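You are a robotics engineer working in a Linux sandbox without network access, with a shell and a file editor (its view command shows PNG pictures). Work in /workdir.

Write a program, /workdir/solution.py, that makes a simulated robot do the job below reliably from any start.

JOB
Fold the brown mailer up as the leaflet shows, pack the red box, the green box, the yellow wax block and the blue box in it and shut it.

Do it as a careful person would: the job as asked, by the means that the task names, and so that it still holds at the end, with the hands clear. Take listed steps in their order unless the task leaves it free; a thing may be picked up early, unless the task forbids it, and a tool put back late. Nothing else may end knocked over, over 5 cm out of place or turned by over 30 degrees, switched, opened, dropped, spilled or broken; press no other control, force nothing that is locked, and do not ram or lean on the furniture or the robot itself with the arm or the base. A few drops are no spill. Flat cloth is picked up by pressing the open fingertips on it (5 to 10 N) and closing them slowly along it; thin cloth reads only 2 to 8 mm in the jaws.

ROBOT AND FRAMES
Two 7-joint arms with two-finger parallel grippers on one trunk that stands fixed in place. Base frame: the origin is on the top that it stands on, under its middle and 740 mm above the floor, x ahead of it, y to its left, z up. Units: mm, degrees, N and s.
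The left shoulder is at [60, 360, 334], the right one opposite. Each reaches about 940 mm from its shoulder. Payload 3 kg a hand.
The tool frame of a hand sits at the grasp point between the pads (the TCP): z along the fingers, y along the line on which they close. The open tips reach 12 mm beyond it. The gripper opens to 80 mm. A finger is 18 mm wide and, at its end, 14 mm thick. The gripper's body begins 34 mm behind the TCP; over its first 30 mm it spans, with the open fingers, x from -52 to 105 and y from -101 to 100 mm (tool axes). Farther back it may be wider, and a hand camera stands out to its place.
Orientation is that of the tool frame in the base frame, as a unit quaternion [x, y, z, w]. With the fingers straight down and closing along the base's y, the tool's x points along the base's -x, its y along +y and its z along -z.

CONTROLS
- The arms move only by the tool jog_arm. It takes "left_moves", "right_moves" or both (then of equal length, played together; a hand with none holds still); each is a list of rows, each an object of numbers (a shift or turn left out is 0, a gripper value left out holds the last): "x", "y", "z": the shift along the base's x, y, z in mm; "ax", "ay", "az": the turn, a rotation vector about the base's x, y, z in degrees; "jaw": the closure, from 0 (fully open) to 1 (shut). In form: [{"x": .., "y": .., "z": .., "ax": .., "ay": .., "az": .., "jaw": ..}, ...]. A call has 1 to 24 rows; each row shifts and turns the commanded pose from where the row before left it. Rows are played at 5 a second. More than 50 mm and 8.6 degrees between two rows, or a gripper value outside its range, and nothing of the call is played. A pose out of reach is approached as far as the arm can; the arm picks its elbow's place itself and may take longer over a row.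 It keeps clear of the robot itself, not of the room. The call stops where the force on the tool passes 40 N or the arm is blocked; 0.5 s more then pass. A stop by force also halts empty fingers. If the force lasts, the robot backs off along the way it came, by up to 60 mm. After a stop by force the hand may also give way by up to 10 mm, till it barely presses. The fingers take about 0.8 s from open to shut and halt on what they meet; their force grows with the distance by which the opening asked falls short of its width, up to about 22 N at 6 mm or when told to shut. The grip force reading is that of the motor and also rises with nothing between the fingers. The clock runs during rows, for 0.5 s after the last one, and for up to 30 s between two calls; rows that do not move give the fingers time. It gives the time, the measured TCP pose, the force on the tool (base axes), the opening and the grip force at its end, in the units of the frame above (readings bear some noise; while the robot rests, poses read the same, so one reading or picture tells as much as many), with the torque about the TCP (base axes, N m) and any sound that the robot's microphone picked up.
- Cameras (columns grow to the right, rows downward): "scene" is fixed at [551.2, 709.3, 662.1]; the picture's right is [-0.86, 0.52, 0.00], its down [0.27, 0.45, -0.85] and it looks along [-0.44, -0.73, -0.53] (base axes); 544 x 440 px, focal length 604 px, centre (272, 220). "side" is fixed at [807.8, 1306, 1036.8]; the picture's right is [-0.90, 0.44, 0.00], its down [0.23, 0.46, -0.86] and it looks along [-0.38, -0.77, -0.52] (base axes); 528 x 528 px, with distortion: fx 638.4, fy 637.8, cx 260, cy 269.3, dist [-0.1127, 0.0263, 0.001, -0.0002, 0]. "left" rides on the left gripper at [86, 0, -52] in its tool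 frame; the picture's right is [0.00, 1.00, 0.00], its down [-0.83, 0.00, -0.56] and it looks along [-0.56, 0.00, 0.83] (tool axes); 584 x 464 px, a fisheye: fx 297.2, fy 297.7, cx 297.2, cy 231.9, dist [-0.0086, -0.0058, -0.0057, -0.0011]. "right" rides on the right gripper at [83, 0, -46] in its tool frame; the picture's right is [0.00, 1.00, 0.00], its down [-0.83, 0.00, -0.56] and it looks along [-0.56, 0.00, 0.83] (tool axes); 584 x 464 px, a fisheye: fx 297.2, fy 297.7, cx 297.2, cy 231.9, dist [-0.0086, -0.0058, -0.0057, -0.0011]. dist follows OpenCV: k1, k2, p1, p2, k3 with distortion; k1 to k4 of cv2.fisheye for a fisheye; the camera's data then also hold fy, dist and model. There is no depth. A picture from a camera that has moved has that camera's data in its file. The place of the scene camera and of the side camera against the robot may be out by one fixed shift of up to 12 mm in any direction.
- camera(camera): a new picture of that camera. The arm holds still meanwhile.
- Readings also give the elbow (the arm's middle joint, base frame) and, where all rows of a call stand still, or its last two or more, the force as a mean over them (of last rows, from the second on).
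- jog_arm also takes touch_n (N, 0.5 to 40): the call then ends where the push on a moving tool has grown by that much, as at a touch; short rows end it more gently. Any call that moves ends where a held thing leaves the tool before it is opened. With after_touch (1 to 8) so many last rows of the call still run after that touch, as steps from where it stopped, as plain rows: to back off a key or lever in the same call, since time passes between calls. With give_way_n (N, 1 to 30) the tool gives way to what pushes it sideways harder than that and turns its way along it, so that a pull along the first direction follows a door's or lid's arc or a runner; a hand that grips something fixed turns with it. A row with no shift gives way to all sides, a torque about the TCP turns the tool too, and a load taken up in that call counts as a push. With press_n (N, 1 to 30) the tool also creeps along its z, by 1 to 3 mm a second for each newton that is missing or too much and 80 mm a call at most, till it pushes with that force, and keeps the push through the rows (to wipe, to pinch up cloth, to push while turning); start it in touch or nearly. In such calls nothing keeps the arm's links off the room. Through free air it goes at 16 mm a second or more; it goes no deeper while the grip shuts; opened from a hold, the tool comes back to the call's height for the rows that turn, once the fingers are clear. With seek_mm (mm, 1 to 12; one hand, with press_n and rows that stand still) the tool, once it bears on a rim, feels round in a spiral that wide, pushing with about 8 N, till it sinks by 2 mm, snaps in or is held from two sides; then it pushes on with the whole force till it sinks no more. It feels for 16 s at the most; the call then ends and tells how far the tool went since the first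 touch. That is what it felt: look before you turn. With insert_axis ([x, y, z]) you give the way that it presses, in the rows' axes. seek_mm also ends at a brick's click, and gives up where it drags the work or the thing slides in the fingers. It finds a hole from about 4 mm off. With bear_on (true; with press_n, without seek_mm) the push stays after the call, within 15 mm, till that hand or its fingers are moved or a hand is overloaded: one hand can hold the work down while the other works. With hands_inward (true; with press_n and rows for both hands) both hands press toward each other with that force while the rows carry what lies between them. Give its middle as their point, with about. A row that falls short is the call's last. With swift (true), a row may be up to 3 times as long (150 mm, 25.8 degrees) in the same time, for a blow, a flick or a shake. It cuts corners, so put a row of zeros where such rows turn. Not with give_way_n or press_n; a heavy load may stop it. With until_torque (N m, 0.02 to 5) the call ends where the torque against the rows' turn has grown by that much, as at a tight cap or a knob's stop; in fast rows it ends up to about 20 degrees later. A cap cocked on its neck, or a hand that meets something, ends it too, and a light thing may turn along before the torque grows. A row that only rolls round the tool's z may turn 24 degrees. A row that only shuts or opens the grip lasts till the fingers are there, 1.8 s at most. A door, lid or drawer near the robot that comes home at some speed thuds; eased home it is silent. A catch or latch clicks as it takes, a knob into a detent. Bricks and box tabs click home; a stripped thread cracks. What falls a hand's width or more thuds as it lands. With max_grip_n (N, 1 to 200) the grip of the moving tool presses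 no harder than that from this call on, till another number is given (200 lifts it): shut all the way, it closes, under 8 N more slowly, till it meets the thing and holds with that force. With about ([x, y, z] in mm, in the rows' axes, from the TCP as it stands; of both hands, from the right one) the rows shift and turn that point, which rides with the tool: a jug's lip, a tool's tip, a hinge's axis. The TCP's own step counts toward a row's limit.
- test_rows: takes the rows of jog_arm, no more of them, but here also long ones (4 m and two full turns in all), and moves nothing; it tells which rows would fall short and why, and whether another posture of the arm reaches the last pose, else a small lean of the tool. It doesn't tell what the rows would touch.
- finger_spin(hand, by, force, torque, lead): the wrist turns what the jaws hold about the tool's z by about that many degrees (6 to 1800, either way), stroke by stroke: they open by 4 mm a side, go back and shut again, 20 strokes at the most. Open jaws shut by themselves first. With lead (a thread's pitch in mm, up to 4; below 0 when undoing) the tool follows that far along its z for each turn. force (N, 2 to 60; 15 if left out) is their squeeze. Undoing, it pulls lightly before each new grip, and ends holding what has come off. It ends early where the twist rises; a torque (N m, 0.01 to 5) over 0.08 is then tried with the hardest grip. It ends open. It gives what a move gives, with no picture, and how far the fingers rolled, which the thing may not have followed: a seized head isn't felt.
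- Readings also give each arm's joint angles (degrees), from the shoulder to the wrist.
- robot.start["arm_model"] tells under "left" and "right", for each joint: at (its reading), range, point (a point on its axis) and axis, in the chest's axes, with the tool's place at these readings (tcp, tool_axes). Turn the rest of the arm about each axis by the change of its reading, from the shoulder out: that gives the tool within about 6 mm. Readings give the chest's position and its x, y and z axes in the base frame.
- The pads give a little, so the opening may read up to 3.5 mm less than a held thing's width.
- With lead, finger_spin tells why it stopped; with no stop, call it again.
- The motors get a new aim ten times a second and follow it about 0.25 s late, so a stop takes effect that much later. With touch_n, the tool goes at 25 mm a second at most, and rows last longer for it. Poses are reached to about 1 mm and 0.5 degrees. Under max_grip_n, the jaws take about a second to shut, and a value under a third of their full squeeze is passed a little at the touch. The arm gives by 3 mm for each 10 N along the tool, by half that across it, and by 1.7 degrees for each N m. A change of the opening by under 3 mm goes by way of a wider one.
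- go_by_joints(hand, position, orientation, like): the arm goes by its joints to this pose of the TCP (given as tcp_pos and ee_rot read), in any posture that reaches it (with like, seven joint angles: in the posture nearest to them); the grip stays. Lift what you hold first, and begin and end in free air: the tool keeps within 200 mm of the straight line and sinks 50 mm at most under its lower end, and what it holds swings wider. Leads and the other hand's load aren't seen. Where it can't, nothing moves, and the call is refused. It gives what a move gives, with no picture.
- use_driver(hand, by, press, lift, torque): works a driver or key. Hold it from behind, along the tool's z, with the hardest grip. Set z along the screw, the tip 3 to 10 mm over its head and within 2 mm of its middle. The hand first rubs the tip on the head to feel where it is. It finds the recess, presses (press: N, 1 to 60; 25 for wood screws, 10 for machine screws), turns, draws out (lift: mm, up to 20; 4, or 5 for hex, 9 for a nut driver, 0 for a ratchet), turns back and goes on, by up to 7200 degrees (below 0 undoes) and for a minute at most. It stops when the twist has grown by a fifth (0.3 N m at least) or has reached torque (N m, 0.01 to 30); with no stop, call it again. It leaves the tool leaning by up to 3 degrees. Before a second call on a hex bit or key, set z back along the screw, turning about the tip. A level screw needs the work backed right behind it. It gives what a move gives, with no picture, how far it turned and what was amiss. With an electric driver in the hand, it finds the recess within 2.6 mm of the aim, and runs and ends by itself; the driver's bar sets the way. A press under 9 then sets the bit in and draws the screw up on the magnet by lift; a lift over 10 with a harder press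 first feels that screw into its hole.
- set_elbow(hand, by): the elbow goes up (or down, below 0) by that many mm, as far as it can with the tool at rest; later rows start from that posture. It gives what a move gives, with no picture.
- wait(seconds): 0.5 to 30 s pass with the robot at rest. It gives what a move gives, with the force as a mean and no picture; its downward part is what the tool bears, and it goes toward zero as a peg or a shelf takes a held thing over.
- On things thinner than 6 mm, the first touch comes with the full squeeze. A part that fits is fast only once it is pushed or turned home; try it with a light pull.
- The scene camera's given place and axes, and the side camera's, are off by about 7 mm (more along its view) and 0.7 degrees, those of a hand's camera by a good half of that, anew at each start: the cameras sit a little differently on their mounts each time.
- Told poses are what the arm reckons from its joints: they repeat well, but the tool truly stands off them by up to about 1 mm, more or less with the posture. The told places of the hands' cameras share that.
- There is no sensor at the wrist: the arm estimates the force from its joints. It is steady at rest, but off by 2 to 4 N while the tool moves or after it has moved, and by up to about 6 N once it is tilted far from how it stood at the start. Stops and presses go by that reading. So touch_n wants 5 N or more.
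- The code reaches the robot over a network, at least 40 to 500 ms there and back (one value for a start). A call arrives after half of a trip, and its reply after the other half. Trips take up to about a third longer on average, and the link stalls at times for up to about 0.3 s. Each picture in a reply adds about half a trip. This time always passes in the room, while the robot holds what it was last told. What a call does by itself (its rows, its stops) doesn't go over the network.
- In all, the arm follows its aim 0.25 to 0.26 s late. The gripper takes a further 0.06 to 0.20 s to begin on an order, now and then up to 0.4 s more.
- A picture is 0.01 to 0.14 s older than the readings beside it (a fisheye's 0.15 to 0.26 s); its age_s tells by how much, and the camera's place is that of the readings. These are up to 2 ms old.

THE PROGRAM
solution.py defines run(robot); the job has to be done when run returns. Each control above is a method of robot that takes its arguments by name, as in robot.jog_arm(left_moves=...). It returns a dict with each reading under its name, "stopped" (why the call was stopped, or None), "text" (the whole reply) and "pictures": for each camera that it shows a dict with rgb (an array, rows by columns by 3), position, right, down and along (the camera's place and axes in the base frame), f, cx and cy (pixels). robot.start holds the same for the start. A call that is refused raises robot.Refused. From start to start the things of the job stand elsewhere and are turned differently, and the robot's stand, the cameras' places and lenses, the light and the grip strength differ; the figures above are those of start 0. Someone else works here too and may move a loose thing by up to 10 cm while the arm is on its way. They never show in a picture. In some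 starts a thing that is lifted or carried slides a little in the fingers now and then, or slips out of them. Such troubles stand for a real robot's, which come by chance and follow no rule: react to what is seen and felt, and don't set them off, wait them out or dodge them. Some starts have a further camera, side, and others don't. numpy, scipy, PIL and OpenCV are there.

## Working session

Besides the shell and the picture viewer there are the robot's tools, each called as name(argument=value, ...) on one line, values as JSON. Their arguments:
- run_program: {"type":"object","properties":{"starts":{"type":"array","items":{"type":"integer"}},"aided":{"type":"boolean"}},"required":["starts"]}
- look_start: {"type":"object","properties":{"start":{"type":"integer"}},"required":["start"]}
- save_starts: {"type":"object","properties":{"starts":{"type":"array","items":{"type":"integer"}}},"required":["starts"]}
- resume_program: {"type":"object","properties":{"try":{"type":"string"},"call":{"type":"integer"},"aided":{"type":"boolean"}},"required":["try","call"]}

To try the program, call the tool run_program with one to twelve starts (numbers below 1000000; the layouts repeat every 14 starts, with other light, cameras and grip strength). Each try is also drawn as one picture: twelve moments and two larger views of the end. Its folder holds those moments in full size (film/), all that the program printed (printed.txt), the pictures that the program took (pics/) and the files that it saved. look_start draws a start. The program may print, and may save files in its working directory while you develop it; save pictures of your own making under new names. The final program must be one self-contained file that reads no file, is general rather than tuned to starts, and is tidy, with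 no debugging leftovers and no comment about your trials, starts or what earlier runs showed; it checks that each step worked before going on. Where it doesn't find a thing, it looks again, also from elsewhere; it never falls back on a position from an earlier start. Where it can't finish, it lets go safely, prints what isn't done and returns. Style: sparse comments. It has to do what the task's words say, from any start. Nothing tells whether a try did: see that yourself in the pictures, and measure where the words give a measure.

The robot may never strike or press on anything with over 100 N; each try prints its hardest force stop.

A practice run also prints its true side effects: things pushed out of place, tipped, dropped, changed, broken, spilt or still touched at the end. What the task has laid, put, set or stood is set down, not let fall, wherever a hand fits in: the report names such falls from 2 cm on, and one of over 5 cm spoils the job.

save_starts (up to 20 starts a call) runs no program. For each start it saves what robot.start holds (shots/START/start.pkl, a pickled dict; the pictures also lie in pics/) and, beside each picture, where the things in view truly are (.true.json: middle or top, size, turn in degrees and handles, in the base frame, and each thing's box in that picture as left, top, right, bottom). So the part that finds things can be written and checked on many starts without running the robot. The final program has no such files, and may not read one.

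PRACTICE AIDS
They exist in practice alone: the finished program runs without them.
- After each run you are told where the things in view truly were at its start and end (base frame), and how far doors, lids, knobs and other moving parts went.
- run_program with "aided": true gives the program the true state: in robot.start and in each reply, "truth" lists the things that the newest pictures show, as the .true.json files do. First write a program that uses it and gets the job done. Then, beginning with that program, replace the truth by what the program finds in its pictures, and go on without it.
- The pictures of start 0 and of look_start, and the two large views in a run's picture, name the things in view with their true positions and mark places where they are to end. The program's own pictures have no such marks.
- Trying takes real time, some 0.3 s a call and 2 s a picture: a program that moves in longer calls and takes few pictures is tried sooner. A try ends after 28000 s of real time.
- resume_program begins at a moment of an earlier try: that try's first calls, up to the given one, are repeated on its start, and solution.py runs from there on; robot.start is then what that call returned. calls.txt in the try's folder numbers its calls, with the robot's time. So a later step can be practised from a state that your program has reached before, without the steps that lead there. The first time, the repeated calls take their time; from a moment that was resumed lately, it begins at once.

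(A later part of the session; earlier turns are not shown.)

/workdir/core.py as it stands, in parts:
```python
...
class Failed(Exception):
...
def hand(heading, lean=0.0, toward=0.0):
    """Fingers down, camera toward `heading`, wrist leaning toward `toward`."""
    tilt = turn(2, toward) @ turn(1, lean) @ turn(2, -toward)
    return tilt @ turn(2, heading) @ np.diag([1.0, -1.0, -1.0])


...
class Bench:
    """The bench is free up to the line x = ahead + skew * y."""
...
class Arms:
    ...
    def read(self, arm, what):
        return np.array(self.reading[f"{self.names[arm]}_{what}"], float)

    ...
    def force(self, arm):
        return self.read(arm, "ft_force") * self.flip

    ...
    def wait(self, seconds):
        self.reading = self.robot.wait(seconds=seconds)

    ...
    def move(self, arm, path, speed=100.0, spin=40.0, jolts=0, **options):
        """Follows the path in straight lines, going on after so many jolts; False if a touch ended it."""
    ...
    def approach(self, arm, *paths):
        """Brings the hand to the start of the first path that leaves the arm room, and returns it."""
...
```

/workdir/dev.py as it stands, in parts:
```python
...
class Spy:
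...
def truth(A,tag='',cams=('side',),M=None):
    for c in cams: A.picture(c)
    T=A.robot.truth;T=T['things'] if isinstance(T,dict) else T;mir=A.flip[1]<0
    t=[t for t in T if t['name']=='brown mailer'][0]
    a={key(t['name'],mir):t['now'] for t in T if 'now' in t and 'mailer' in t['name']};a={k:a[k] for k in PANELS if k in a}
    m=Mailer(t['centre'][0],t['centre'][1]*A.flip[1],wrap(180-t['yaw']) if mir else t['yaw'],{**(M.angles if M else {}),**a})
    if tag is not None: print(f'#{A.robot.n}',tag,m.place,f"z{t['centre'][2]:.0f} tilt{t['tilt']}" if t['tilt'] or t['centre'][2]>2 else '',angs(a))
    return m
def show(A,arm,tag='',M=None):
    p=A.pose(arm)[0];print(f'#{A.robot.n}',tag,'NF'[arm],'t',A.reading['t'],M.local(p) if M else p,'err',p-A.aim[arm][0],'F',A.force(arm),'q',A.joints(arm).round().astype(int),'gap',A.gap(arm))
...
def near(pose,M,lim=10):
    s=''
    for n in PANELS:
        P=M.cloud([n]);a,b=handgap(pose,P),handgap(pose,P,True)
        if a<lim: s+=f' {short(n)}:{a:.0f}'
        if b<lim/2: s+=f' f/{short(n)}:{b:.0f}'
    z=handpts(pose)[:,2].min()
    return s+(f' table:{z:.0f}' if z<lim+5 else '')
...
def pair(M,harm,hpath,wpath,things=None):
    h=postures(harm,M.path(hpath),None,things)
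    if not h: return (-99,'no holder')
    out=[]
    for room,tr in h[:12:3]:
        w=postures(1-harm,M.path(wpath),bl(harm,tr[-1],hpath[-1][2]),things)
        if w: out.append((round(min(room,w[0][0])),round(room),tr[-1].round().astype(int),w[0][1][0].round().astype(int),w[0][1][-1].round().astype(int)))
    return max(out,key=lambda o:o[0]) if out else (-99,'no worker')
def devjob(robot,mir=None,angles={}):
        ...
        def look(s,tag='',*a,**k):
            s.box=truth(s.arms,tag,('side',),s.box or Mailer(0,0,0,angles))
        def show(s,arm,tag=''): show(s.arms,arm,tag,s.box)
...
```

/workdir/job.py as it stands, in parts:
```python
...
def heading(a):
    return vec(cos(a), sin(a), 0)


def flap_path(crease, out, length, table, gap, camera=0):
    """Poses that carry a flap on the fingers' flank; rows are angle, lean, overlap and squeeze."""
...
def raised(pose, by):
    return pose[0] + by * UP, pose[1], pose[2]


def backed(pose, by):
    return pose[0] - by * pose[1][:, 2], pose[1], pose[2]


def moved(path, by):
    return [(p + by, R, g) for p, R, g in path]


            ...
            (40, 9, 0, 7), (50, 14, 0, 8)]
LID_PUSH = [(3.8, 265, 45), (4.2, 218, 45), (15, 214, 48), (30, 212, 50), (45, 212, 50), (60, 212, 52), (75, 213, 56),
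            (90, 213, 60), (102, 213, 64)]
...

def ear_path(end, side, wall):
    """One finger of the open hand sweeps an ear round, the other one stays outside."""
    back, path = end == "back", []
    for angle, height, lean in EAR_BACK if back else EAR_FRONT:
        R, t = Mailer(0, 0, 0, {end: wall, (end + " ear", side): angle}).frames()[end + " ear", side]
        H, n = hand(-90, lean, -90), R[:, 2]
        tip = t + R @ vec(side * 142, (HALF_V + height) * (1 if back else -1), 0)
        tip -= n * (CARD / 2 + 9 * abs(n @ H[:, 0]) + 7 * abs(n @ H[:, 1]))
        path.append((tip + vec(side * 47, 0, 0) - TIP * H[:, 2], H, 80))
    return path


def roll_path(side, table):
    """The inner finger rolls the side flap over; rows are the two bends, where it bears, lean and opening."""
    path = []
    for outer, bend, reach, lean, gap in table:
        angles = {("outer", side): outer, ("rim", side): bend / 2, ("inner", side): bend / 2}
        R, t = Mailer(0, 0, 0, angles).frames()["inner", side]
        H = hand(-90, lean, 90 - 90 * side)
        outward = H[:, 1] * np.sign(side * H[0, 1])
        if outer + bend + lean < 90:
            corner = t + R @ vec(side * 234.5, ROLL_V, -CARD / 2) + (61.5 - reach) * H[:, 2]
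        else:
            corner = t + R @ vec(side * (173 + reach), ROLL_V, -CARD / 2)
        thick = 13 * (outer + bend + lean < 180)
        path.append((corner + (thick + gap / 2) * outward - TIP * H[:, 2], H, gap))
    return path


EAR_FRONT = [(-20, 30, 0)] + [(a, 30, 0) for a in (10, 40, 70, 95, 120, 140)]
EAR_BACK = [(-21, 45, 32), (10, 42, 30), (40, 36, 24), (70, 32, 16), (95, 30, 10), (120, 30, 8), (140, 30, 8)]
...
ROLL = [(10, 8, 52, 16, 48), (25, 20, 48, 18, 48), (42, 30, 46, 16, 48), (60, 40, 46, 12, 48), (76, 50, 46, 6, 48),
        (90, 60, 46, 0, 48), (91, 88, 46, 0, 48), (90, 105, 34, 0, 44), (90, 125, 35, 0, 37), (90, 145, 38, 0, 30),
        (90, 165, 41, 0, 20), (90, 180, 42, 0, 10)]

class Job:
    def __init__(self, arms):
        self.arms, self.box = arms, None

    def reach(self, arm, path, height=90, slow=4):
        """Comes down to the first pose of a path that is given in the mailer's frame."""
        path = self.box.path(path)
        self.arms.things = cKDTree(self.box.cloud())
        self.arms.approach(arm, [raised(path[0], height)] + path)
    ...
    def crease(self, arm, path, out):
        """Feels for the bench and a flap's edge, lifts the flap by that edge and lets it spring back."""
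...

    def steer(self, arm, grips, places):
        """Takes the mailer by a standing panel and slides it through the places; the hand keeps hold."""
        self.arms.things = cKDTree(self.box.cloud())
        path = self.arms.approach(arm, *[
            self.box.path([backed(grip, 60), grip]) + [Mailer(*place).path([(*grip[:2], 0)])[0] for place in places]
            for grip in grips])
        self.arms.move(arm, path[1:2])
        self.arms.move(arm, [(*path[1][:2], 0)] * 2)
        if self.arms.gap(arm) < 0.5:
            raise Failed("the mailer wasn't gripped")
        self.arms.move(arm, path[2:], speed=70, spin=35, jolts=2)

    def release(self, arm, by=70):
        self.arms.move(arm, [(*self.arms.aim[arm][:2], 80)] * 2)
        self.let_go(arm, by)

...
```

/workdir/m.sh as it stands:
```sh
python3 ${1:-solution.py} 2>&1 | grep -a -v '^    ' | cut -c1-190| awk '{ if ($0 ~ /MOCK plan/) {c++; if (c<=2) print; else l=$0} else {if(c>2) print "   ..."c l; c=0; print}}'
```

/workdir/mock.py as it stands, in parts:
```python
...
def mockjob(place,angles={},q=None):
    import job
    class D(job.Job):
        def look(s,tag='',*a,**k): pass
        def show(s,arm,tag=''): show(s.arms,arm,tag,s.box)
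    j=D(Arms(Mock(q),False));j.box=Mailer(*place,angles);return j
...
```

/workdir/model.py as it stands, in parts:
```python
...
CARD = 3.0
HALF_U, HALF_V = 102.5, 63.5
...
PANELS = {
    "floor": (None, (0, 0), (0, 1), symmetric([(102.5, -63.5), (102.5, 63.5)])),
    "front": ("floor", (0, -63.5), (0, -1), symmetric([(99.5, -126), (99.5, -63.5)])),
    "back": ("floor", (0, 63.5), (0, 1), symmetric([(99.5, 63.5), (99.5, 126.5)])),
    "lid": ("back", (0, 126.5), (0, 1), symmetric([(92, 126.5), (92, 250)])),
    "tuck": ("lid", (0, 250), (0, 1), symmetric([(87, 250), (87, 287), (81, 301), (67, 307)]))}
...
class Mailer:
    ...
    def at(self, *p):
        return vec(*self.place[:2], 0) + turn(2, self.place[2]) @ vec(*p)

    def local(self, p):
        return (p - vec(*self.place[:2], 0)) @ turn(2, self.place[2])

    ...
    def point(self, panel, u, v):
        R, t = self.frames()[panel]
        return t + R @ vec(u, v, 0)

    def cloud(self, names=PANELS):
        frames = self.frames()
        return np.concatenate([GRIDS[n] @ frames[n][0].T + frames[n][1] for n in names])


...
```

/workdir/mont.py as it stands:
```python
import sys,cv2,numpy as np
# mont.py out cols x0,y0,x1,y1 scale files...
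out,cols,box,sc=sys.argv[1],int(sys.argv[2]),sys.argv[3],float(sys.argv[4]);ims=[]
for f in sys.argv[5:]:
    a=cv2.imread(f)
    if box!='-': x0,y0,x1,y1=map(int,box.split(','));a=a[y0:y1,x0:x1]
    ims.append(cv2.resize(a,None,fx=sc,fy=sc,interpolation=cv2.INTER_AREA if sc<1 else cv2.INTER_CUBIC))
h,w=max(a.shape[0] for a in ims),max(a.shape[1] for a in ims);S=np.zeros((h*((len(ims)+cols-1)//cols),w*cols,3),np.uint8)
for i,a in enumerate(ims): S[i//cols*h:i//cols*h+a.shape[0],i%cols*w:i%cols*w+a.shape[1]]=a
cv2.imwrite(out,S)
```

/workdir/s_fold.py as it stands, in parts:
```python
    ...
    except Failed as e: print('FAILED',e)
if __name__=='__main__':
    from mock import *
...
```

```bash
cd /workdir && cat > t.py <<'E'
from dev import *
from job import *
Bench.ahead=600
for s,H,hu,places in ((-1,FAR,60,[(250,-80,150),(240,-60,160),(240,-60,135),(200,-60,150),(200,-30,130)]),(1,NEAR,-40,[(250,-40,30),(260,-40,45),(270,-80,60),(290,-150,90)]),(1,FAR,-60,[(240,-80,330),(240,-80,350),(200,-60,340)])):
  w=ear_path('back',s,80)[::2]+ear_path('front',s,90)[::2]+roll_path(s,ROLL)[::2]
  for pl in places:
    M=Mailer(*pl,dict(front=90,back=80,lid=-8))
    P=M.cloud([n for n in PANELS if s<0 or isinstance(n,str) or n[1]>0 or n[0]=='wing']);S=P[P[:,2]>8]
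    h=(vec(hu,-63.5,50),hand(90+90*s),0)
    print(s,'NF'[H],pl,'base',int(np.hypot(S[:,0]-60,S[:,1]+360).min()),'post',int(np.hypot(S[:,0],S[:,1]).min()),'ymax',int(P[(P[:,0]<300)&(P[:,2]<40),1].max()),'com',int(P[:,0].mean()),*pair(M,H,[raised(h,60),h],w))
E
python3 t.py
```

```text
-1 F (250, -80, 150) base 207 post 97 ymax 83 com 234 12 30 [ 65  14   0 156   0  10  34] [ -26   23   49  148  -44   55 -178] [  -9   21   37  155  -58   15 -157]
-1 F (240, -60, 160) base 213 post 95 ymax 70 com 229 12 30 [ 68  12  -1 160   1   8  46] [ -17   26   47  143  -47   58 -180] [  -8   24   41  151  -59   19 -162]
-1 F (240, -60, 135) base 210 post 70 ymax 143 com 218 12 30 [ 60  13   1 158  -1   9  17] [ -24   16   47  156  -30   48 -173] [   0   17   30  159  -55   11 -141]
-1 F (200, -60, 150) base 199 post 47 ymax 103 com 184 12 30 [ 71  11   0 162   1   7  40] [ -18   18   47  154  -37   51 -176] [   6   17   30  159  -55   10 -150]
-1 F (200, -30, 130) base 208 post 31 ymax 183 com 176 12 30 [110  14 -34 162  48  10 -21] [ -41   23   67  161  -36   50 -157] [  10   16   28  161  -56    9 -127]
1 N (250, -40, 30) base 254 post 75 ymax 65 com 260 -6 6 [ 53   7   0 170   1   2  22] [  18   23   22  136  -23   56 -181] [  20   25   26  142  -37   18 -161]
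1 N (260, -40, 45) base 269 post 108 ymax 95 com 257 -6 30 [-71 -16 135 162  60  13 -40] [  20   18   18  144  -11   51 -177] [  19   23   25  146  -36   16 -147]
1 N (270, -80, 60) base 208 post 143 ymax 96 com 254 -6 30 [-83 -15 138 163  57  11 -60] [  39   16    5  147    8   49 -173] [  30   23   19  144  -28   16 -136]
1 N (290, -150, 90) base 142 post 176 ymax 84 com 252 -6 28 [ 31  10   0 165   1   5 -61] [  56   15    3  149   41   42 -159] [  40   25   16  139  -22   18 -104]
1 F (240, -80, 330) base 269 post 148 ymax 29 com 287 -30 27 [ 70  22   7 141  -9  18  55] [  92   33  -51  143  123   35 -126] [107  24 -49 157  71  19 -70]
1 F (240, -80, 350) base 245 post 118 ymax 5 com 279 -24 30 [ 78  24  -1 135   1  20  67] [ -25   50   46  131 -105    3   30] [-16  25  46 153 -65  20  10]
1 F (200, -60, 340) base 266 post 120 ymax 38 com 244 -34 18 [ 48  24  29 141 -34  20  87] [ -28   48   51  135 -132    9   68] [  6  17  30 159 -55  10  20]
```

```bash
cd /workdir && python3 - <<'E'
s=open('job.py').read()
a=s.index('    def steer');b=s.index('    def release')
s=s[:a]+'''    def steer(self, arm, u, cameras, places):
        """Pinches the front wall, which sets it upright, and slides the mailer through the places."""
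        self.arms.things = cKDTree(self.box.cloud())
        now, upright = self.box.local(self.box.point("front", u, -112)), vec(u, -HALF_V, 50)
        path = self.arms.approach(arm, *[
            self.box.path([(now + 60 * UP, hand(a), 50), (now, hand(a), 50), (upright, hand(a), 0)])
            + [Mailer(*place).path([(upright, hand(a), 0)])[0] for place in places] for a in cameras])
        self.arms.move(arm, path[1:3] + path[2:3])
        if self.arms.gap(arm) < 0.5:
            raise Failed("the mailer wasn't gripped")
        self.arms.move(arm, path[3:], speed=70, spin=35, jolts=2)

'''+s[b:]
s+='''
    def ear(self, arm, end, side):
        path = self.box.path(ear_path(end, side, self.box.angles[end]))
        self.arms.things = cKDTree(self.box.cloud())
        self.arms.approach(arm, [backed(path[0], 50)] + path)
        self.arms.move(arm, path, speed=60, jolts=2)
        self.arms.wait(5)
        self.look("bent");self.show(arm)
        self.arms.move(arm, path[-2:1:-1] + [backed(path[2], 50)], speed=100)
        self.look("rest")

    def side_wall(self, arm, side):
        out = 90 - 90 * side
        self.crease(arm, flap_path(vec(side * HALF_U, -34, CARD / 2), out, 134, FLAP_LIFT, 0, 180), out)
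        path = self.box.path(roll_path(side, ROLL))
        first = moved(path[:1], self.box.at(side * 15, 0, 0) - self.box.at(0, 0, 0))[0]
        self.arms.approach(arm, [raised(first, 30)] + path)
        self.arms.move(arm, [first])
        for row, pose in zip(ROLL, path):
            self.arms.move(arm, [pose], speed=40, jolts=2)
            self.look(str(row) + str(self.arms.force(arm)) + str(self.arms.gap(arm)))
'''
s=s.replace("LID_PUSH = [","FLAP_LIFT = [(0, 0, -0.7, 0), (0, 0, 0.6, 5), (6, 0, 0, 6), (14, 0, 0, 7), (24, 0, 0, 9), (36, 0, 0, 11), (48, 0, 0, 13)]\nLID_PUSH = [",1)
open('job.py','w').write(s)
E
cat > solution.py <<'E'
import sys;sys.path.insert(0,'/workdir')
from dev import *
from job import *
def work(j,put=lambda *a,**k:0):
    A=j.arms
    j.steer(FAR,60,[0],[(230,-105,185),(250,-80,150)]);j.show(FAR);j.look('turned');put(250,-80,150,front=90,back=77,lid=-12)
    j.ear(NEAR,'back',-1);j.ear(NEAR,'front',-1)
    j.side_wall(NEAR,-1)
def run(robot):
    try: work(devjob(robot,False))
    except Failed as e: print('FAILED',e)
if __name__=='__main__':
    from mock import *
    def put(*a,**k): j.box=Mailer(*a,k);print('PUT',np.array(a))
    Bench.ahead=600
    j=mockjob((211,-135,-140),dict(front=81,back=77,lid=-12),[[-40,-29,3,153,2,57,-38],[78,13,-6,147,-18,10,40]]);work(j,put);print(j.arms.reading['t'],j.arms.robot.n)
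E
./m.sh | grep -v '^#'
```

```text
  MOCK plan F [230.   5.  50.] room -3 [ 99  13 -15 141   8  27 117] [ 64  14   0 156   0  10  35] 13 {'trunk': (-3, 3), 'slack': (2, 0)}
Traceback (most recent call last):
  File "/workdir/solution.py", line 16, in <module>
  File "/workdir/solution.py", line 6, in work
  File "/workdir/job.py", line 174, in steer
  File "/workdir/core.py", line 381, in approach
core.Failed: the left arm finds no free way
```

```bash
cd /workdir && python3 - <<'E'
s=open('solution.py').read()
s=s.replace("    j.steer(FAR,60,[0],[(230,-105,185),(250,-80,150)]);","    j.steer(FAR,-25,[0,180],[(230,-105,185),(250,-80,150)]);j.release(FAR);j.look('rel');put(250,-80,150,front=81,back=77,lid=-12)\n    j.steer(FAR,60,[0],[(250,-80,150)]);")
open('solution.py','w').write(s)
E
./m.sh | grep -v '^#'
```

```text
  MOCK plan F [303. -38.  50.] room 30 [117  11 -40 148  17  25 102] [ 79  22 -17 142  20  18  14] 13 {}
  MOCK route 2 0.0 [42.2 41. ]
PUT [250 -80 150]
  MOCK plan F [230.   5.  50.] room 30 [ 64   1   0 158   0  20  34] [ 64  14   0 156   0  10  34] 8 {}
PUT [250 -80 150]
  MOCK plan N [ 339. -169.   51.] room 30 [  23    9    6  147  -21   54 -194] [  23   10    9  161  -18   18 -191] 10 {}
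  MOCK plan N [ 369. -118.   43.] room 30 [   3   17   28  142  -19   25 -192] [  11   17   20  154  -31   11 -179] 10 {}
  MOCK route 2 0.0 [49.8 34. ]
  MOCK plan N [ 435. -147.  102.] room 30 [ 26  11  -3 144   1  24  52] [ 32   8  -3 151   1  22  59] 12 {}
  MOCK plan N [ 340. -123.   35.] room 12 [ -48   44   58  133  -42   43 -198] [ -14   23   40  154  -63   17 -154] 17 {'other': (12, 13)}
  MOCK route 2 0.0 [68.3 14.2]
106.2 47
```

resume_program(try="038_start0", call=101, aided=true)

```text
start 0: the program ran to its end; ended at 305 s after 69 calls; force stops 2, the hardest at 47 N; side effects: mailer front is still touched; mailer left front ear is still touched; mailer right inner is still touched; picture: runs/039_start0/film.png
truly, at the start (base frame, mm): brown mailer middle [142.0, -195.0, 2.0], turned 87.0 degrees; red box middle [97.0, 179.0, 22.0], turned 89.0 degrees; brown mailer inside top [138.0, -195.0, 3.0], turned 87.0 degrees; green box middle [29.0, 179.0, 22.0], turned 89.0 degrees; yellow wax block middle [229.0, 177.0, 21.0], turned 89.0 degrees; blue box middle [164.0, 178.0, 21.0], turned 89.0 degrees
truly, at the end (base frame, mm): brown mailer middle [251.0, -79.0, 12.0], turned 151.0 degrees; red box middle [97.0, 179.0, 22.0], turned 89.0 degrees; brown mailer inside top [249.0, -83.0, 14.0], turned 151.0 degrees; green box middle [29.0, 179.0, 22.0], turned 89.0 degrees; yellow wax block middle [229.0, 177.0, 21.0], turned 89.0 degrees; blue box middle [164.0, 178.0, 21.0], turned 89.0 degrees; brown mailer left front ear middle [363.0, -101.0, 18.0], turned to 78.2 degrees (shut 90.0, open 0.0); brown mailer front wall middle [286.0, -25.0, 37.0], turned to 95.0 degrees (shut 90.0, open 0.0); brown mailer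 left outer wall middle [362.0, -143.0, -23.0], turned to -22.6 degrees (shut 90.0, open 0.0); brown mailer right front ear middle [175.0, 37.0, 57.0], turned to -0.8 degrees (shut 90.0, open 0.0); brown mailer left back ear middle [330.0, -208.0, 24.0], turned to -2.1 degrees (shut 90.0, open 0.0); brown mailer left wall top middle [388.0, -159.0, -40.0], turned to 22.7 degrees (shut 90.0, open 0.0); brown mailer right outer wall middle [134.0, -14.0, 29.0], turned to -10.7 degrees (shut 90.0, open 0.0); brown mailer back wall middle [220.0, -146.0, 48.0], turned to 67.4 degrees (shut 90.0, open 0.0); brown mailer left inner wall middle [417.0, -175.0, -46.0], turned to -0.9 degrees (shut 90.0, open 0.0); brown mailer right wall top middle [103.0, 2.0, 28.0], turned to -3.6 degrees (shut 90.0, open 0.0)
truly, parts that move: brown mailer front wall turns from 90 (shut) to 0 (open) degrees: 81.1 at the start, 81 to 95 on the way, 95 at the end; brown mailer left front ear turns from 90 (shut) to 0 (open) degrees: -0.9 at the start, -0.9 to 143.7 on the way, 78.2 at the end; brown mailer left outer wall turns from 90 (shut) to 0 (open) degrees: 0.4 at the start, -22.6 to 15.7 on the way, -22.6 at the end; brown mailer back wall turns from 90 (shut) to 0 (open) degrees: 6.4 at the start, 6.4 to 137.5 on the way, 67.4 at the end; brown mailer tuck flap turns from 90 (shut) to 0 (open) degrees: 0.9 at the start, -1.3 to 1.6 on the way, -1.3 at the end; brown mailer right front ear turns from 90 (shut) to 0 (open) degrees: -1 at the start, -1 to -0.8 on the way, -0.8 at the end; brown mailer right outer wall turns from 90 (shut) to 0 (open) degrees: 0.1 at the start, -10.7 to 0.6 on the way, -10.7 at the end; brown mailer left wall top turns from 90 (shut) to 0 (open) degrees: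 -0 at the start, -0 to 45.5 on the way, 22.7 at the end
 lid=-12
  !posture off 14 [  18.   10.   10.  148.  -23.   53. -193.] [13.7, 10.5, 14.4, 147.6, -23.9, 53.0, -191.9]
#17 bent [251. -80. 150.]  front=90 back=58 be-=-3
#17  N t 224.9 [-121.8   41.9   55.9] err [-0.  -0.6  0. ] F [ 2.   2.1 -0.6] q [  15    8   16  162  -20   18 -190] gap 80.0
#19 rest [250. -80. 150.]  front=90 be-=-3
#24 bent [250. -81. 150.]  front=90 back=63 fe-=143 be-=-3
#24  N t 241.6 [-121.8  -26.7   43.8] err [-0.3 -0.6  0.1] F [ 0.9 -0.1  1. ] q [   9   17   22  154  -33   12 -178] gap 79.9
#26 rest [250. -81. 150.]  front=90 back=64 fe-=84 be-=-3
#32 edge N t 260.5 [-245.3  -33.7    8.6] err [0. 0. 0.] F [ 1.3 -1.   0. ] q [ 25  27  -1 142   3  11  52] gap 0.0
#37 lifted [249. -80. 150.]  front=90 back=66 fe-=84 be-=-8 outer-=16 rim-=46 inner-=13
#37  N t 271.8 [-195.2  -33.1   97.1] err [ 0.1 -0.6 -0.2] F [1.7 0.  0. ] q [ 31   9  -2 151   1  21  58] gap 0.0
#39 rest [249. -80. 150.]  front=90 back=66 fe-=84 rim-=20
  !posture off 40 [ -5.  -5.  46. 140. -31.  45. -69.] [1.0, -4.9, 39.5, 140.2, -32.0, 44.7, -68.5]
#45 (10, 8, 52, 16, 48)[ 5.8 -1.6  1. ]47.4 [249. -80. 150.]  front=90 back=68 be-=-2 outer-=-2 rim-=24
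#47 (25, 20, 48, 18, 48)[3.4 0.2 0. ]47.6 [249. -80. 150.]  front=90 back=68 fe-=84 be-=-4 outer-=6 rim-=42 inner-=9
#49 (42, 30, 46, 16, 48)[ 1.8  0.3 -1.2]48.0 [249. -80. 150.]  front=90 back=66 fe-=84 be-=-2 rim-=23
#51 (60, 40, 46, 12, 48)[ 1.3  0.5 -0.5]48.0 [249. -80. 150.]  front=90 fe-=84 be-=-2 rim-=23
#53 (76, 50, 46, 6, 48)[ 0.9  0.  -1.3]48.0 [249. -80. 150.]  front=90 fe-=84 be-=-2 rim-=23
#55 (90, 60, 46, 0, 48)[ 2.4 -0.2  1.3]48.0 [249. -80. 150.]  front=90 fe-=84 be-=-2 rim-=23
#57 (91, 88, 46, 0, 48)[0.7 0.7 1.1]48.0 [249. -80. 150.]  front=90 back=67 fe-=84 be-=-2 rim-=23
#59 (90, 105, 34, 0, 44)[1.  2.1 1.7]44.0 [249. -80. 150.]  front=90 back=67 fe-=84 be-=-2 rim-=23
#61 (90, 125, 35, 0, 37)[-0.8 -1.9 10.1]37.2 [250. -79. 150.] z2 tilt1 front=92 back=67 fe-=84 be-=-2 rim-=23
#63 (90, 145, 38, 0, 30)[ 1.7 -4.4 35.7]31.6 [250. -79. 151.] z6 tilt5 front=92 back=67 fe-=84 be-=-2 outer-=-3 rim-=23
  ! 64 jog_arm ['stopped in row 2 (right hand): force at 43 N']
  ! 65 jog_arm ['stopped in row 3 (right hand): force at 47 N']
#67 (90, 165, 41, 0, 20)[ 4.2 -0.2 29.5]21.2 [250. -80. 151.] z11 tilt10 front=94 back=67 outer+=-9 rim+=-3 fe-=79 be-=-2 outer-=-22 rim-=23
#69 (90, 180, 42, 0, 10)[ 1.7 -3.7 28.9]11.1 [251. -79. 151.] z12 tilt11 front=95 back=67 outer+=-11 rim+=-4 fe-=78 be-=-2 outer-=-22 rim-=23
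```

```bash
cd /workdir && head -5 runs/039_start0/printed.txt; ls runs/039_start0/film runs/039_start0/pics | head -70 | tr '\n' ' '
```

```text
#1 start [ 211. -135. -140.]  front=81 back=77 lid=-12
#8 rel [250. -81. 150.]  front=81 back=64 lid=-12
#12  F t 210.8 [ 60.3 -64.8  49.9] err [ 0.4  0.3 -0.1] F [-1.2  0.7 -0.6] q [ 65  14   0 156   0  10  34] gap 2.8
#13 turned [251. -80. 150.]  front=90 back=65 lid=-12
  !posture off 14 [  18.   10.   10.  148.  -23.   53. -193.] [13.7, 10.5, 14.4, 147.6, -23.9, 53.0, -191.9]
runs/039_start0/film: 00_136s.png 01_145s.png 02_160s.png 03_183s.png 04_195s.png 05_206s.png 06_232s.png 07_244s.png 08_258s.png 09_272s.png 10_302s.png 11_305s.png  runs/039_start0/pics: 130_side.json 130_side.png 138_side.json 138_side.png 144_side.json 144_side.png 149_side.json 149_side.png 151_side.json 151_side.png 157_side.json 157_side.png 160_side.json 160_side.png 173_side.json 173_side.png 175_side.json 175_side.png 181_side.json 181_side.png 184_side.json 184_side.png 186_side.json 186_side.png 188_side.json 188_side.png 190_side.json 190_side.png 192_side.json 192_side.png 194_side.json 194_side.png 196_side.json 196_side.png 198_side.json 198_side.png 200_side.json 200_side.png 205_side.json 205_side.png 207_side.json 207_side.png 
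```

View /workdir/runs/039_start0/film.png

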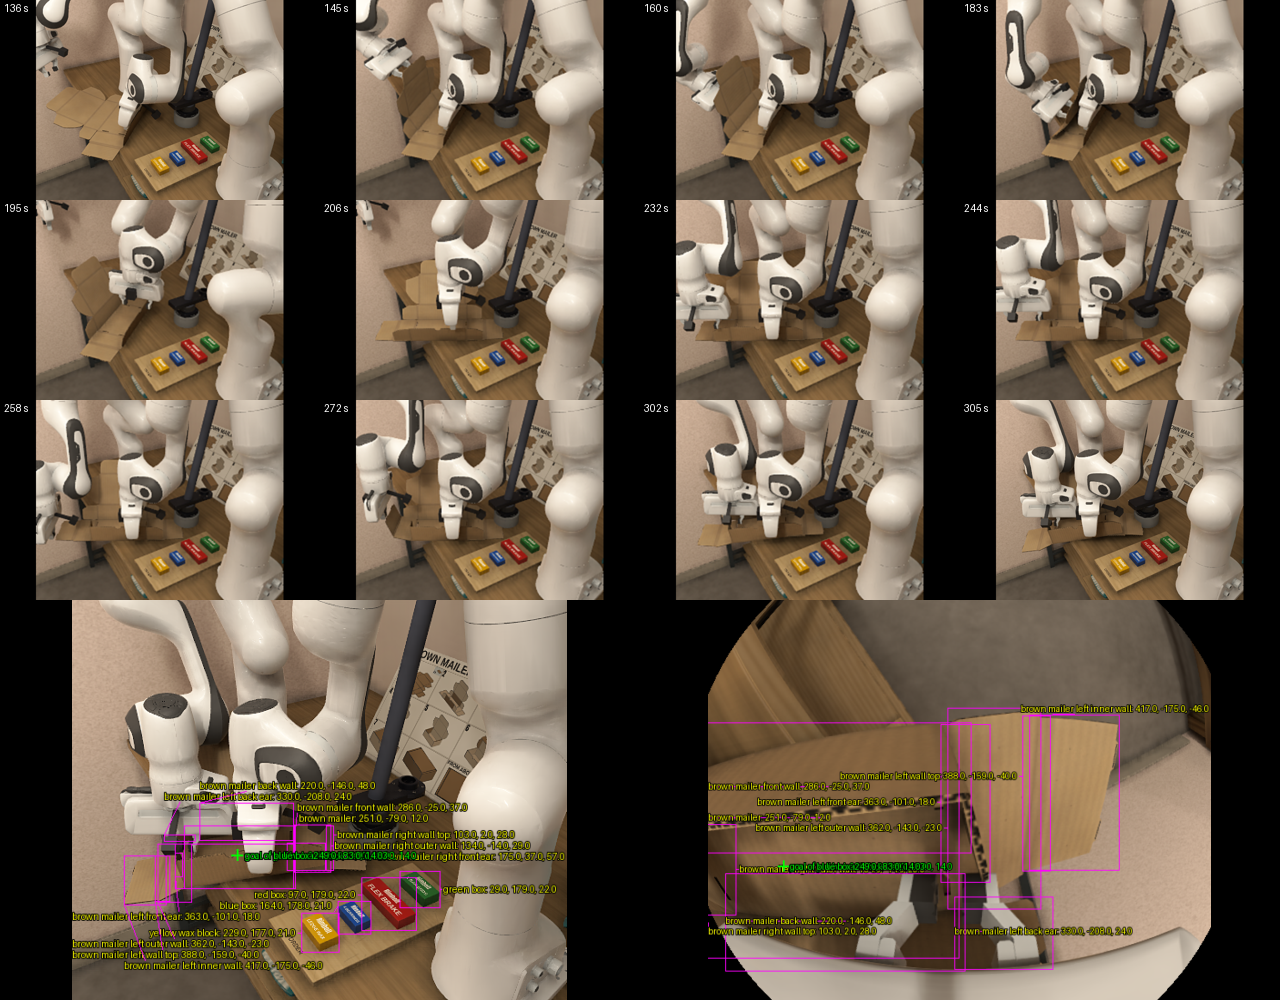

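```bash
cd /workdir && python3 mont.py v/m.png 3 0,0,420,380 1 runs/039_start0/film/03* runs/039_start0/film/04* runs/039_start0/film/05* runs/039_start0/pics/130_side.png runs/039_start0/pics/138_side.png runs/039_start0/pics/149_side.png; sed -n '100,122p' runs/039_start0/calls.txt | tr '\n' ';'
```

```text
100 191.2 s go_by_joints;101 192.6 s jog_arm;102 192.7 s camera;103 195.0 s go_by_joints;104 196.8 s jog_arm;105 198.8 s jog_arm;106 201.3 s jog_arm;107 203.7 s jog_arm;108 204.9 s jog_arm;109 204.9 s camera;110 206.4 s go_by_joints;111 208.0 s jog_arm;112 210.0 s jog_arm;113 210.8 s jog_arm;114 210.8 s camera;115 215.3 s go_by_joints;116 219.3 s jog_arm;117 224.9 s wait;118 225.0 s camera;119 227.2 s jog_arm;120 227.2 s camera;121 229.5 s go_by_joints;122 231.8 s go_by_joints;
```

View /workdir/v/m.png

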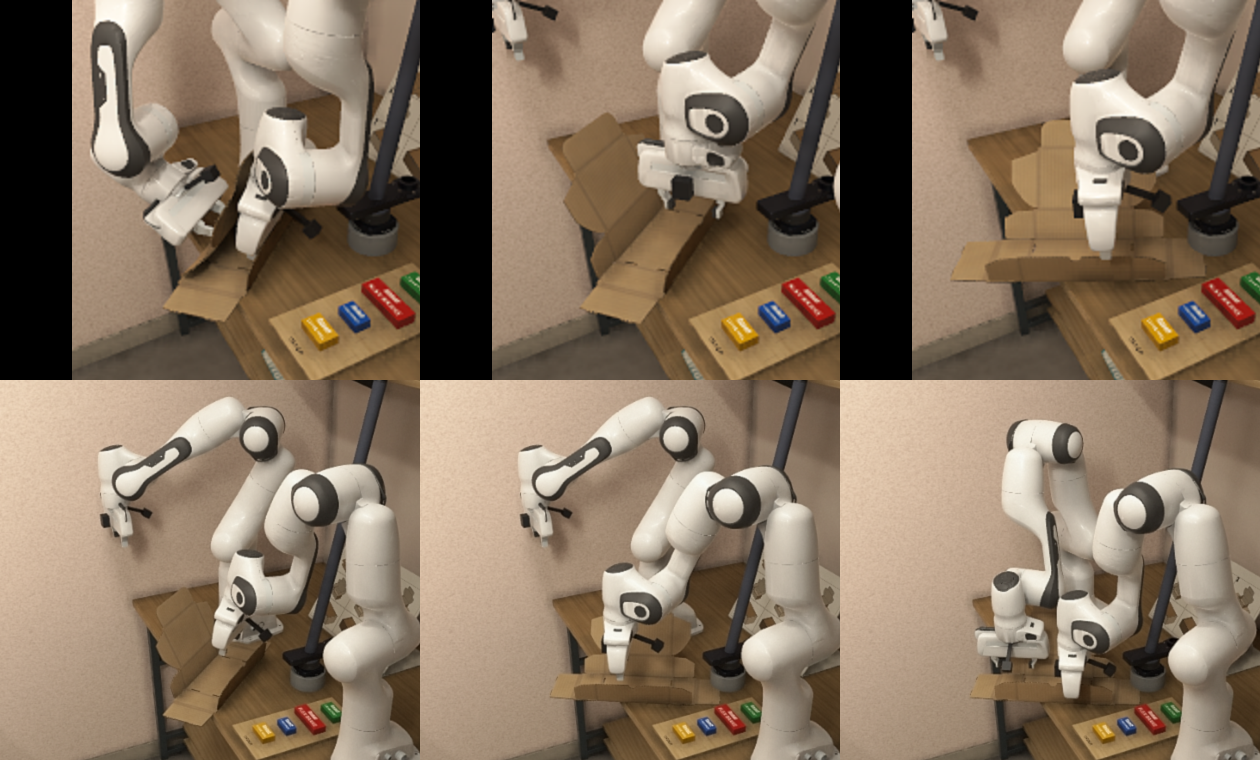

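```bash
cd /workdir && cat > solution.py <<'E'
import sys;sys.path.insert(0,'/workdir')
from dev import *
from job import *
def run(robot):
    j=devjob(robot,False);A=j.arms
    for k in range(3): A.wait(4);j.look('w')
    jog=A.jog
    def lj(arm,steps,**k):
        for i in range(0,len(steps),4):
            w=jog(arm,steps[i:i+4],**k);truth(A,'j')
        return w
    A.jog=lj
    j.steer(FAR,-25,[0,180],[(230,-105,185),(250,-80,150)]);j.release(FAR)
    A.wait(10);j.look('w')
E
```

```text
(no output)
```

resume_program(try="038_start0", call=101, aided=true)

```text
start 0: the program ran to its end; ended at 233 s after 28 calls; force stops 0; side effects: none; picture: runs/040_start0/film.png
truly, at the start (base frame, mm): brown mailer middle [142.0, -195.0, 2.0], turned 87.0 degrees; red box middle [97.0, 179.0, 22.0], turned 89.0 degrees; brown mailer inside top [138.0, -195.0, 3.0], turned 87.0 degrees; green box middle [29.0, 179.0, 22.0], turned 89.0 degrees; yellow wax block middle [229.0, 177.0, 21.0], turned 89.0 degrees; blue box middle [164.0, 178.0, 21.0], turned 89.0 degrees
truly, at the end (base frame, mm): brown mailer middle [250.0, -81.0, 2.0], turned 150.0 degrees; red box middle [97.0, 179.0, 22.0], turned 89.0 degrees; brown mailer inside top [248.0, -84.0, 3.0], turned 150.0 degrees; green box middle [29.0, 179.0, 22.0], turned 89.0 degrees; yellow wax block middle [229.0, 177.0, 21.0], turned 89.0 degrees; blue box middle [164.0, 178.0, 21.0], turned 89.0 degrees; brown mailer front wall middle [284.0, -21.0, 32.0], turned to 81.2 degrees (shut 90.0, open 0.0); brown mailer left front ear middle [396.0, -85.0, 31.0], turned to -0.8 degrees (shut 90.0, open 0.0); brown mailer back wall middle [212.0, -148.0, 30.0], turned to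 65.1 degrees (shut 90.0, open 0.0); brown mailer left outer wall middle [367.0, -148.0, 2.0], turned to 0.2 degrees (shut 90.0, open 0.0); brown mailer right front ear middle [173.0, 43.0, 31.0], turned to -0.9 degrees (shut 90.0, open 0.0); brown mailer lid middle [187.0, -192.0, 109.0], turned to -11.7 degrees (shut 90.0, open 0.0); brown mailer left back ear middle [323.0, -212.0, 29.0], turned to -0.8 degrees (shut 90.0, open 0.0); brown mailer left wall top middle [398.0, -165.0, 2.0], turned to -0.0 degrees (shut 90.0, open 0.0); brown mailer right outer wall middle [133.0, -14.0, 2.0], turned to 0.3 degrees (shut 90.0, open 0.0); brown mailer left lid wing middle [286.0, -250.0, 110.0], turned to 0.0 degrees (shut 90.0, open 0.0)
truly, parts that move: brown mailer front wall turns from 90 (shut) to 0 (open) degrees: 81 at the start, 81 to 90 on the way, 81.2 at the end; brown mailer lid turns from 90 (shut) to 0 (open) degrees: -11.6 at the start, -11.7 to -11.6 on the way, -11.7 at the end; brown mailer back wall turns from 90 (shut) to 0 (open) degrees: 76.7 at the start, 64.5 to 76.7 on the way, 65.1 at the end; brown mailer left front ear turns from 90 (shut) to 0 (open) degrees: -0.8 at the start, -0.8 to -0.8 on the way, -0.8 at the end; brown mailer right front ear turns from 90 (shut) to 0 (open) degrees: -0.9 at the start, -0.9 to -0.9 on the way, -0.9 at the end; brown mailer left lid wing turns from 90 (shut) to 0 (open) degrees: 0 at the start, 0 to 0 on the way, 0 at the end; brown mailer left outer wall turns from 90 (shut) to 0 (open) degrees: 0 at the start, 0 to 0.2 on the way, 0.2 at the end; brown mailer left back ear turns from 90 (shut) to 0 (open) degrees: -0.8 at the start, -0.8 to -0.8 on the way, -0.8 at the end
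#1 start [ 211. -135. -140.]  front=81 back=77 lid=-12
#3 w [ 211. -135. -140.]  front=81 back=77 lid=-12
#5 w [ 211. -135. -140.]  front=81 back=77 lid=-12
#7 w [ 211. -135. -140.]  front=81 back=77 lid=-12
#10 j [ 211. -135. -140.]  front=81 back=77 lid=-12
#12 j [ 211. -135. -140.]  front=81 back=77 lid=-12
#14 j [ 212. -136. -140.]  front=90 back=74 lid=-12
#16 j [ 233. -115. -162.] z2 tilt1 front=90 back=66 lid=-12
#18 j [241. -93. 164.]  front=90 back=64 lid=-12
#20 j [250. -81. 150.]  front=89 back=65 lid=-12
#22 j [250. -81. 150.]  front=81 back=65 lid=-12
#24 j [250. -81. 150.]  front=81 back=65 lid=-12
#26 j [250. -81. 150.]  front=81 back=65 lid=-12
#28 w [250. -81. 150.]  front=81 back=65 lid=-12
```

```bash
cd /workdir
python3 - <<'E'
s=open('job.py').read()
a=s.index('def ear_path');b=s.index('def roll_path')
s=s[:a]+'''def ear_path(end, side):
    """One finger of the open hand sweeps an ear round; rows are angle, radius, height, turn, lean and its way."""
    e, path = (1 if end == "back" else -1), []
    for angle, radius, height, camera, lean, toward in EAR_BACK if end == "back" else EAR_FRONT:
        H, n = hand(camera, lean, toward), heading(-e * (angle + 90))
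        tip = vec(99.5, e * HALF_V, height) + radius * heading(-e * angle)
        tip -= n * (CARD / 2 + 9 * abs(n @ H[:, 0]) + 6 * abs(n @ H[:, 1]))
        path.append((tip - 46 * H[:, 1] - TIP * H[:, 2], H, 80))
    return sided(path, side)


def sided(path, side):
    """A path on the +u side, mirrored for the other one."""
    m = vec(side, 1, 1)
    return [(p * m, R * np.outer(m, vec(1, side, 1)), g) for p, R, g in path]


'''+s[b:]
a=s.index('EAR_FRONT = ');b=s.index('class Job')
s=s[:a]+'''EAR_FRONT = [(a, 43, 30, -90, 0, 0) for a in (-20, 10, 40, 70, 95, 120, 138)]
EAR_BACK = [(-24, 56, 14, -180, 38, 0), (0, 52, 14, -180, 35, 0), (30, 50, 14, -180, 32, 0), (60, 50, 18, -175, 26, -10),
            (85, 48, 24, -150, 16, -40), (105, 46, 30, -115, 10, -80), (125, 44, 32, -95, 8, -90), (145, 42, 32, -90, 8, -90)]
ROLL_V = -8
ROLL = [(2, 24, 46, 16, 48), (14, 38, 42, 18, 48), (36, 42, 41, 16, 48), (58, 42, 41, 12, 48), (76, 44, 42, 6, 48),
        (90, 55, 44, 0, 48), (91, 88, 46, 0, 48), (90, 105, 34, 0, 44), (90, 125, 35, 0, 37), (90, 145, 38, 0, 30),
        (90, 165, 41, 0, 20), (90, 180, 42, 0, 10)]


'''+s[b:]
s=s.replace("ear_path(end, side, self.box.angles[end])","ear_path(end, side)")
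s=s.replace("(6, 0, 0, 6), (14, 0, 0, 7), (24, 0, 0, 9), (36, 0, 0, 11), (48, 0, 0, 13)]","(6, 0, 0, 5), (14, 0, 0, 5), (24, 0, 0, 5), (36, 0, 0, 5), (48, 0, 0, 5)]")
s=s.replace("self.arms.move(arm, path[-2:1:-1] + [backed(path[2], 50)], speed=100)","self.arms.move(arm, path[-2:2:-1] + [raised(path[3], 70)], speed=100)")
open('job.py','w').write(s)
E
cat > t.py <<'E'
from dev import *
from job import *
s=-1
for b,lid in ((65,-12),(88,-5)):
    for row,p in zip(EAR_BACK,ear_path('back',s)):
        M=Mailer(0,0,0,{'front':90,'back':b,'lid':lid,('back ear',s):max(0,row[0])})
        print(b,row[0],p[0],near(p,M,8))
print(ear_path('front',s)[0][0])
E
python3 t.py
cat > solution.py <<'E'
import sys;sys.path.insert(0,'/workdir')
from dev import *
from job import *
def work(j,put=lambda *a,**k:0):
    A=j.arms;A.aim[FAR]=(*A.aim[FAR][:2],0)
    j.ear(NEAR,'back',-1);j.ear(NEAR,'front',-1)
    j.side_wall(NEAR,-1)
def run(robot):
    try: work(devjob(robot,False))
    except Failed as e: print('FAILED',e)
if __name__=='__main__':
    from mock import *
    Bench.ahead=600
    j=mockjob((250,-80,150),dict(front=90,back=65,lid=-12),[[-40,-29,3,153,2,57,-38],[65,14,0,156,0,10,34]]);work(j);print(j.arms.reading['t'],j.arms.robot.n)
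E
./m.sh | grep -v '^#'
```

```text
65 -24 [-154.    49.3   23.5] 
65 0 [-158.4   25.    23.8]  f/be-:-5
65 30 [-154.4    1.6   24.2]  f/fe-:-1 f/be-:-2
65 60 [-142.6  -20.5   23.6]  fe-:3 f/fe-:-4 be-:8 f/be-:1 f/outer-:3
65 85 [-139.8  -24.2   23.6]  front:6 fe-:-2 f/fe-:-5 f/be-:1 f/outer-:-2 f/rim-:-3 f/inner-:3
65 105 [-138.3   -4.4   37.2]  front:6 f/be-:-1
65 125 [-129.2   15.4   43.3] 
65 145 [-118.1   27.7   43.9]  front:7
88 -24 [-154.    49.3   23.5]  lid:4 wing-:0
88 0 [-158.4   25.    23.8]  f/be-:1
88 30 [-154.4    1.6   24.2]  f/fe-:-1 f/be-:2
88 60 [-142.6  -20.5   23.6]  fe-:3 f/fe-:-4 f/be-:1 f/outer-:3 wing-:1
88 85 [-139.8  -24.2   23.6]  front:6 fe-:-2 f/fe-:-5 f/be-:1 f/outer-:-2 f/rim-:-3 f/inner-:3 wing-:3
88 105 [-138.3   -4.4   37.2]  front:6 f/be-:1
88 125 [-129.2   15.4   43.3]  f/be-:2 wing-:8
88 145 [-118.1   27.7   43.9]  front:7 lid:7 f/be-:2 wing-:-1
[-181.8  -89.5   42. ]
  MOCK plan N [ 338. -163.   44.] room -31 [ 57  23 -41 142  47  63   6] [109  29 -59 156  56  28 119] 16 {'other': (-31, 15), 'slack': (0, 15)}
Traceback (most recent call last):
  File "/workdir/solution.py", line 14, in <module>
  File "/workdir/solution.py", line 6, in work
  File "/workdir/job.py", line 228, in ear
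  File "/workdir/core.py", line 381, in approach
core.Failed: the right arm finds no free way
```

```bash
cd /workdir && python3 - <<'E'
s=open('job.py').read()
s=s.replace("for angle, radius, height, camera, lean, toward in EAR","for angle, radius, height, camera, lean, gap in EAR").replace("hand(camera, lean, toward), heading(-e","hand(camera, lean, camera), heading(-e")
s=s.replace("path.append((tip - 46 * H[:, 1] - TIP * H[:, 2], H, 80))","path.append((tip - (6 + gap / 2) * H[:, 1] - TIP * H[:, 2], H, gap))")
a=s.index('EAR_FRONT = ');b=s.index('ROLL_V =')
s=s[:a]+'''EAR_FRONT = [(a, 43, 30, -90, 0, 60) for a in (-20, 10, 40, 70, 95, 120, 138)]
EAR_BACK = [(-22, 62, 18, 0, 27, 0), (0, 56, 18, 0, 27, 0), (25, 54, 18, -25, 22, 0), (50, 50, 23, -55, 16, 0),
            (75, 48, 32, -80, 9, 10), (100, 46, 34, -90, 8, 30), (125, 44, 34, -90, 8, 50), (145, 42, 34, -90, 8, 60)]
'''+s[b:]
s=s.replace('''        self.arms.approach(arm, [backed(path[0], 50)] + path)
''','''        if end == "back":
            path = moved(path[:1], 30 * side * heading(self.box.place[2])) + path
        self.arms.approach(arm, [raised(path[0], 50)] + path)
''')
open('job.py','w').write(s)
E
python3 t.py; ./m.sh | grep -v '^#'
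```

```text
65 -22 [-158.7  102.1   28.7]  f/be-:2 wing-:-3
65 0 [-160.9   77.    28.7]  f/be-:-3
65 25 [-158.2   51.    29.1]  f/be-:-5
65 50 [-144.8   31.2   34.5]  f/be-:-6
65 75 [-131.1   19.3   43.9]  f/be-:-3
65 100 [-121.3   15.    45.9]  f/be-:2
65 125 [-114.7   19.2   45.9] 
65 145 [-108.1   27.7   45.9] 
88 -22 [-158.7  102.1   28.7] 
88 0 [-160.9   77.    28.7]  f/be-:-2 wing-:6
88 25 [-158.2   51.    29.1]  f/be-:-2 wing-:3
88 50 [-144.8   31.2   34.5]  f/be-:-1 wing-:3
88 75 [-131.1   19.3   43.9]  f/be-:-1 wing-:6
88 100 [-121.3   15.    45.9]  f/be-:1
88 125 [-114.7   19.2   45.9]  lid:7 f/be-:2 wing-:6
88 145 [-108.1   27.7   45.9]  lid:-2 f/be-:2 wing-:-2
[-171.8  -89.5   42. ]
  MOCK plan N [ 330. -158.   46.] room 30 [  17    6   -5  156   28   42 -162] [  35   10    1  161  -12   16 -192] 16 {}
  MOCK plan N [ 360. -114.   42.] room 25 [  15   15   18  143  -12   23 -196] [  23   16   12  156  -21    9 -185] 10 {}
  MOCK plan N [ 439. -150.  108.] room 30 [ 26  11  -3 144   1  24  52] [ 32   7  -3 150   1  23  58] 12 {}
  MOCK plan N [ 340. -123.   35.] room 13 [ -47   43   56  134  -41   41 -199] [ -12   23   39  154  -62   16 -155] 16 {'other': (13, 11)}
  MOCK route 2 0.0 [74.2  7.6]
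87.0 38
```

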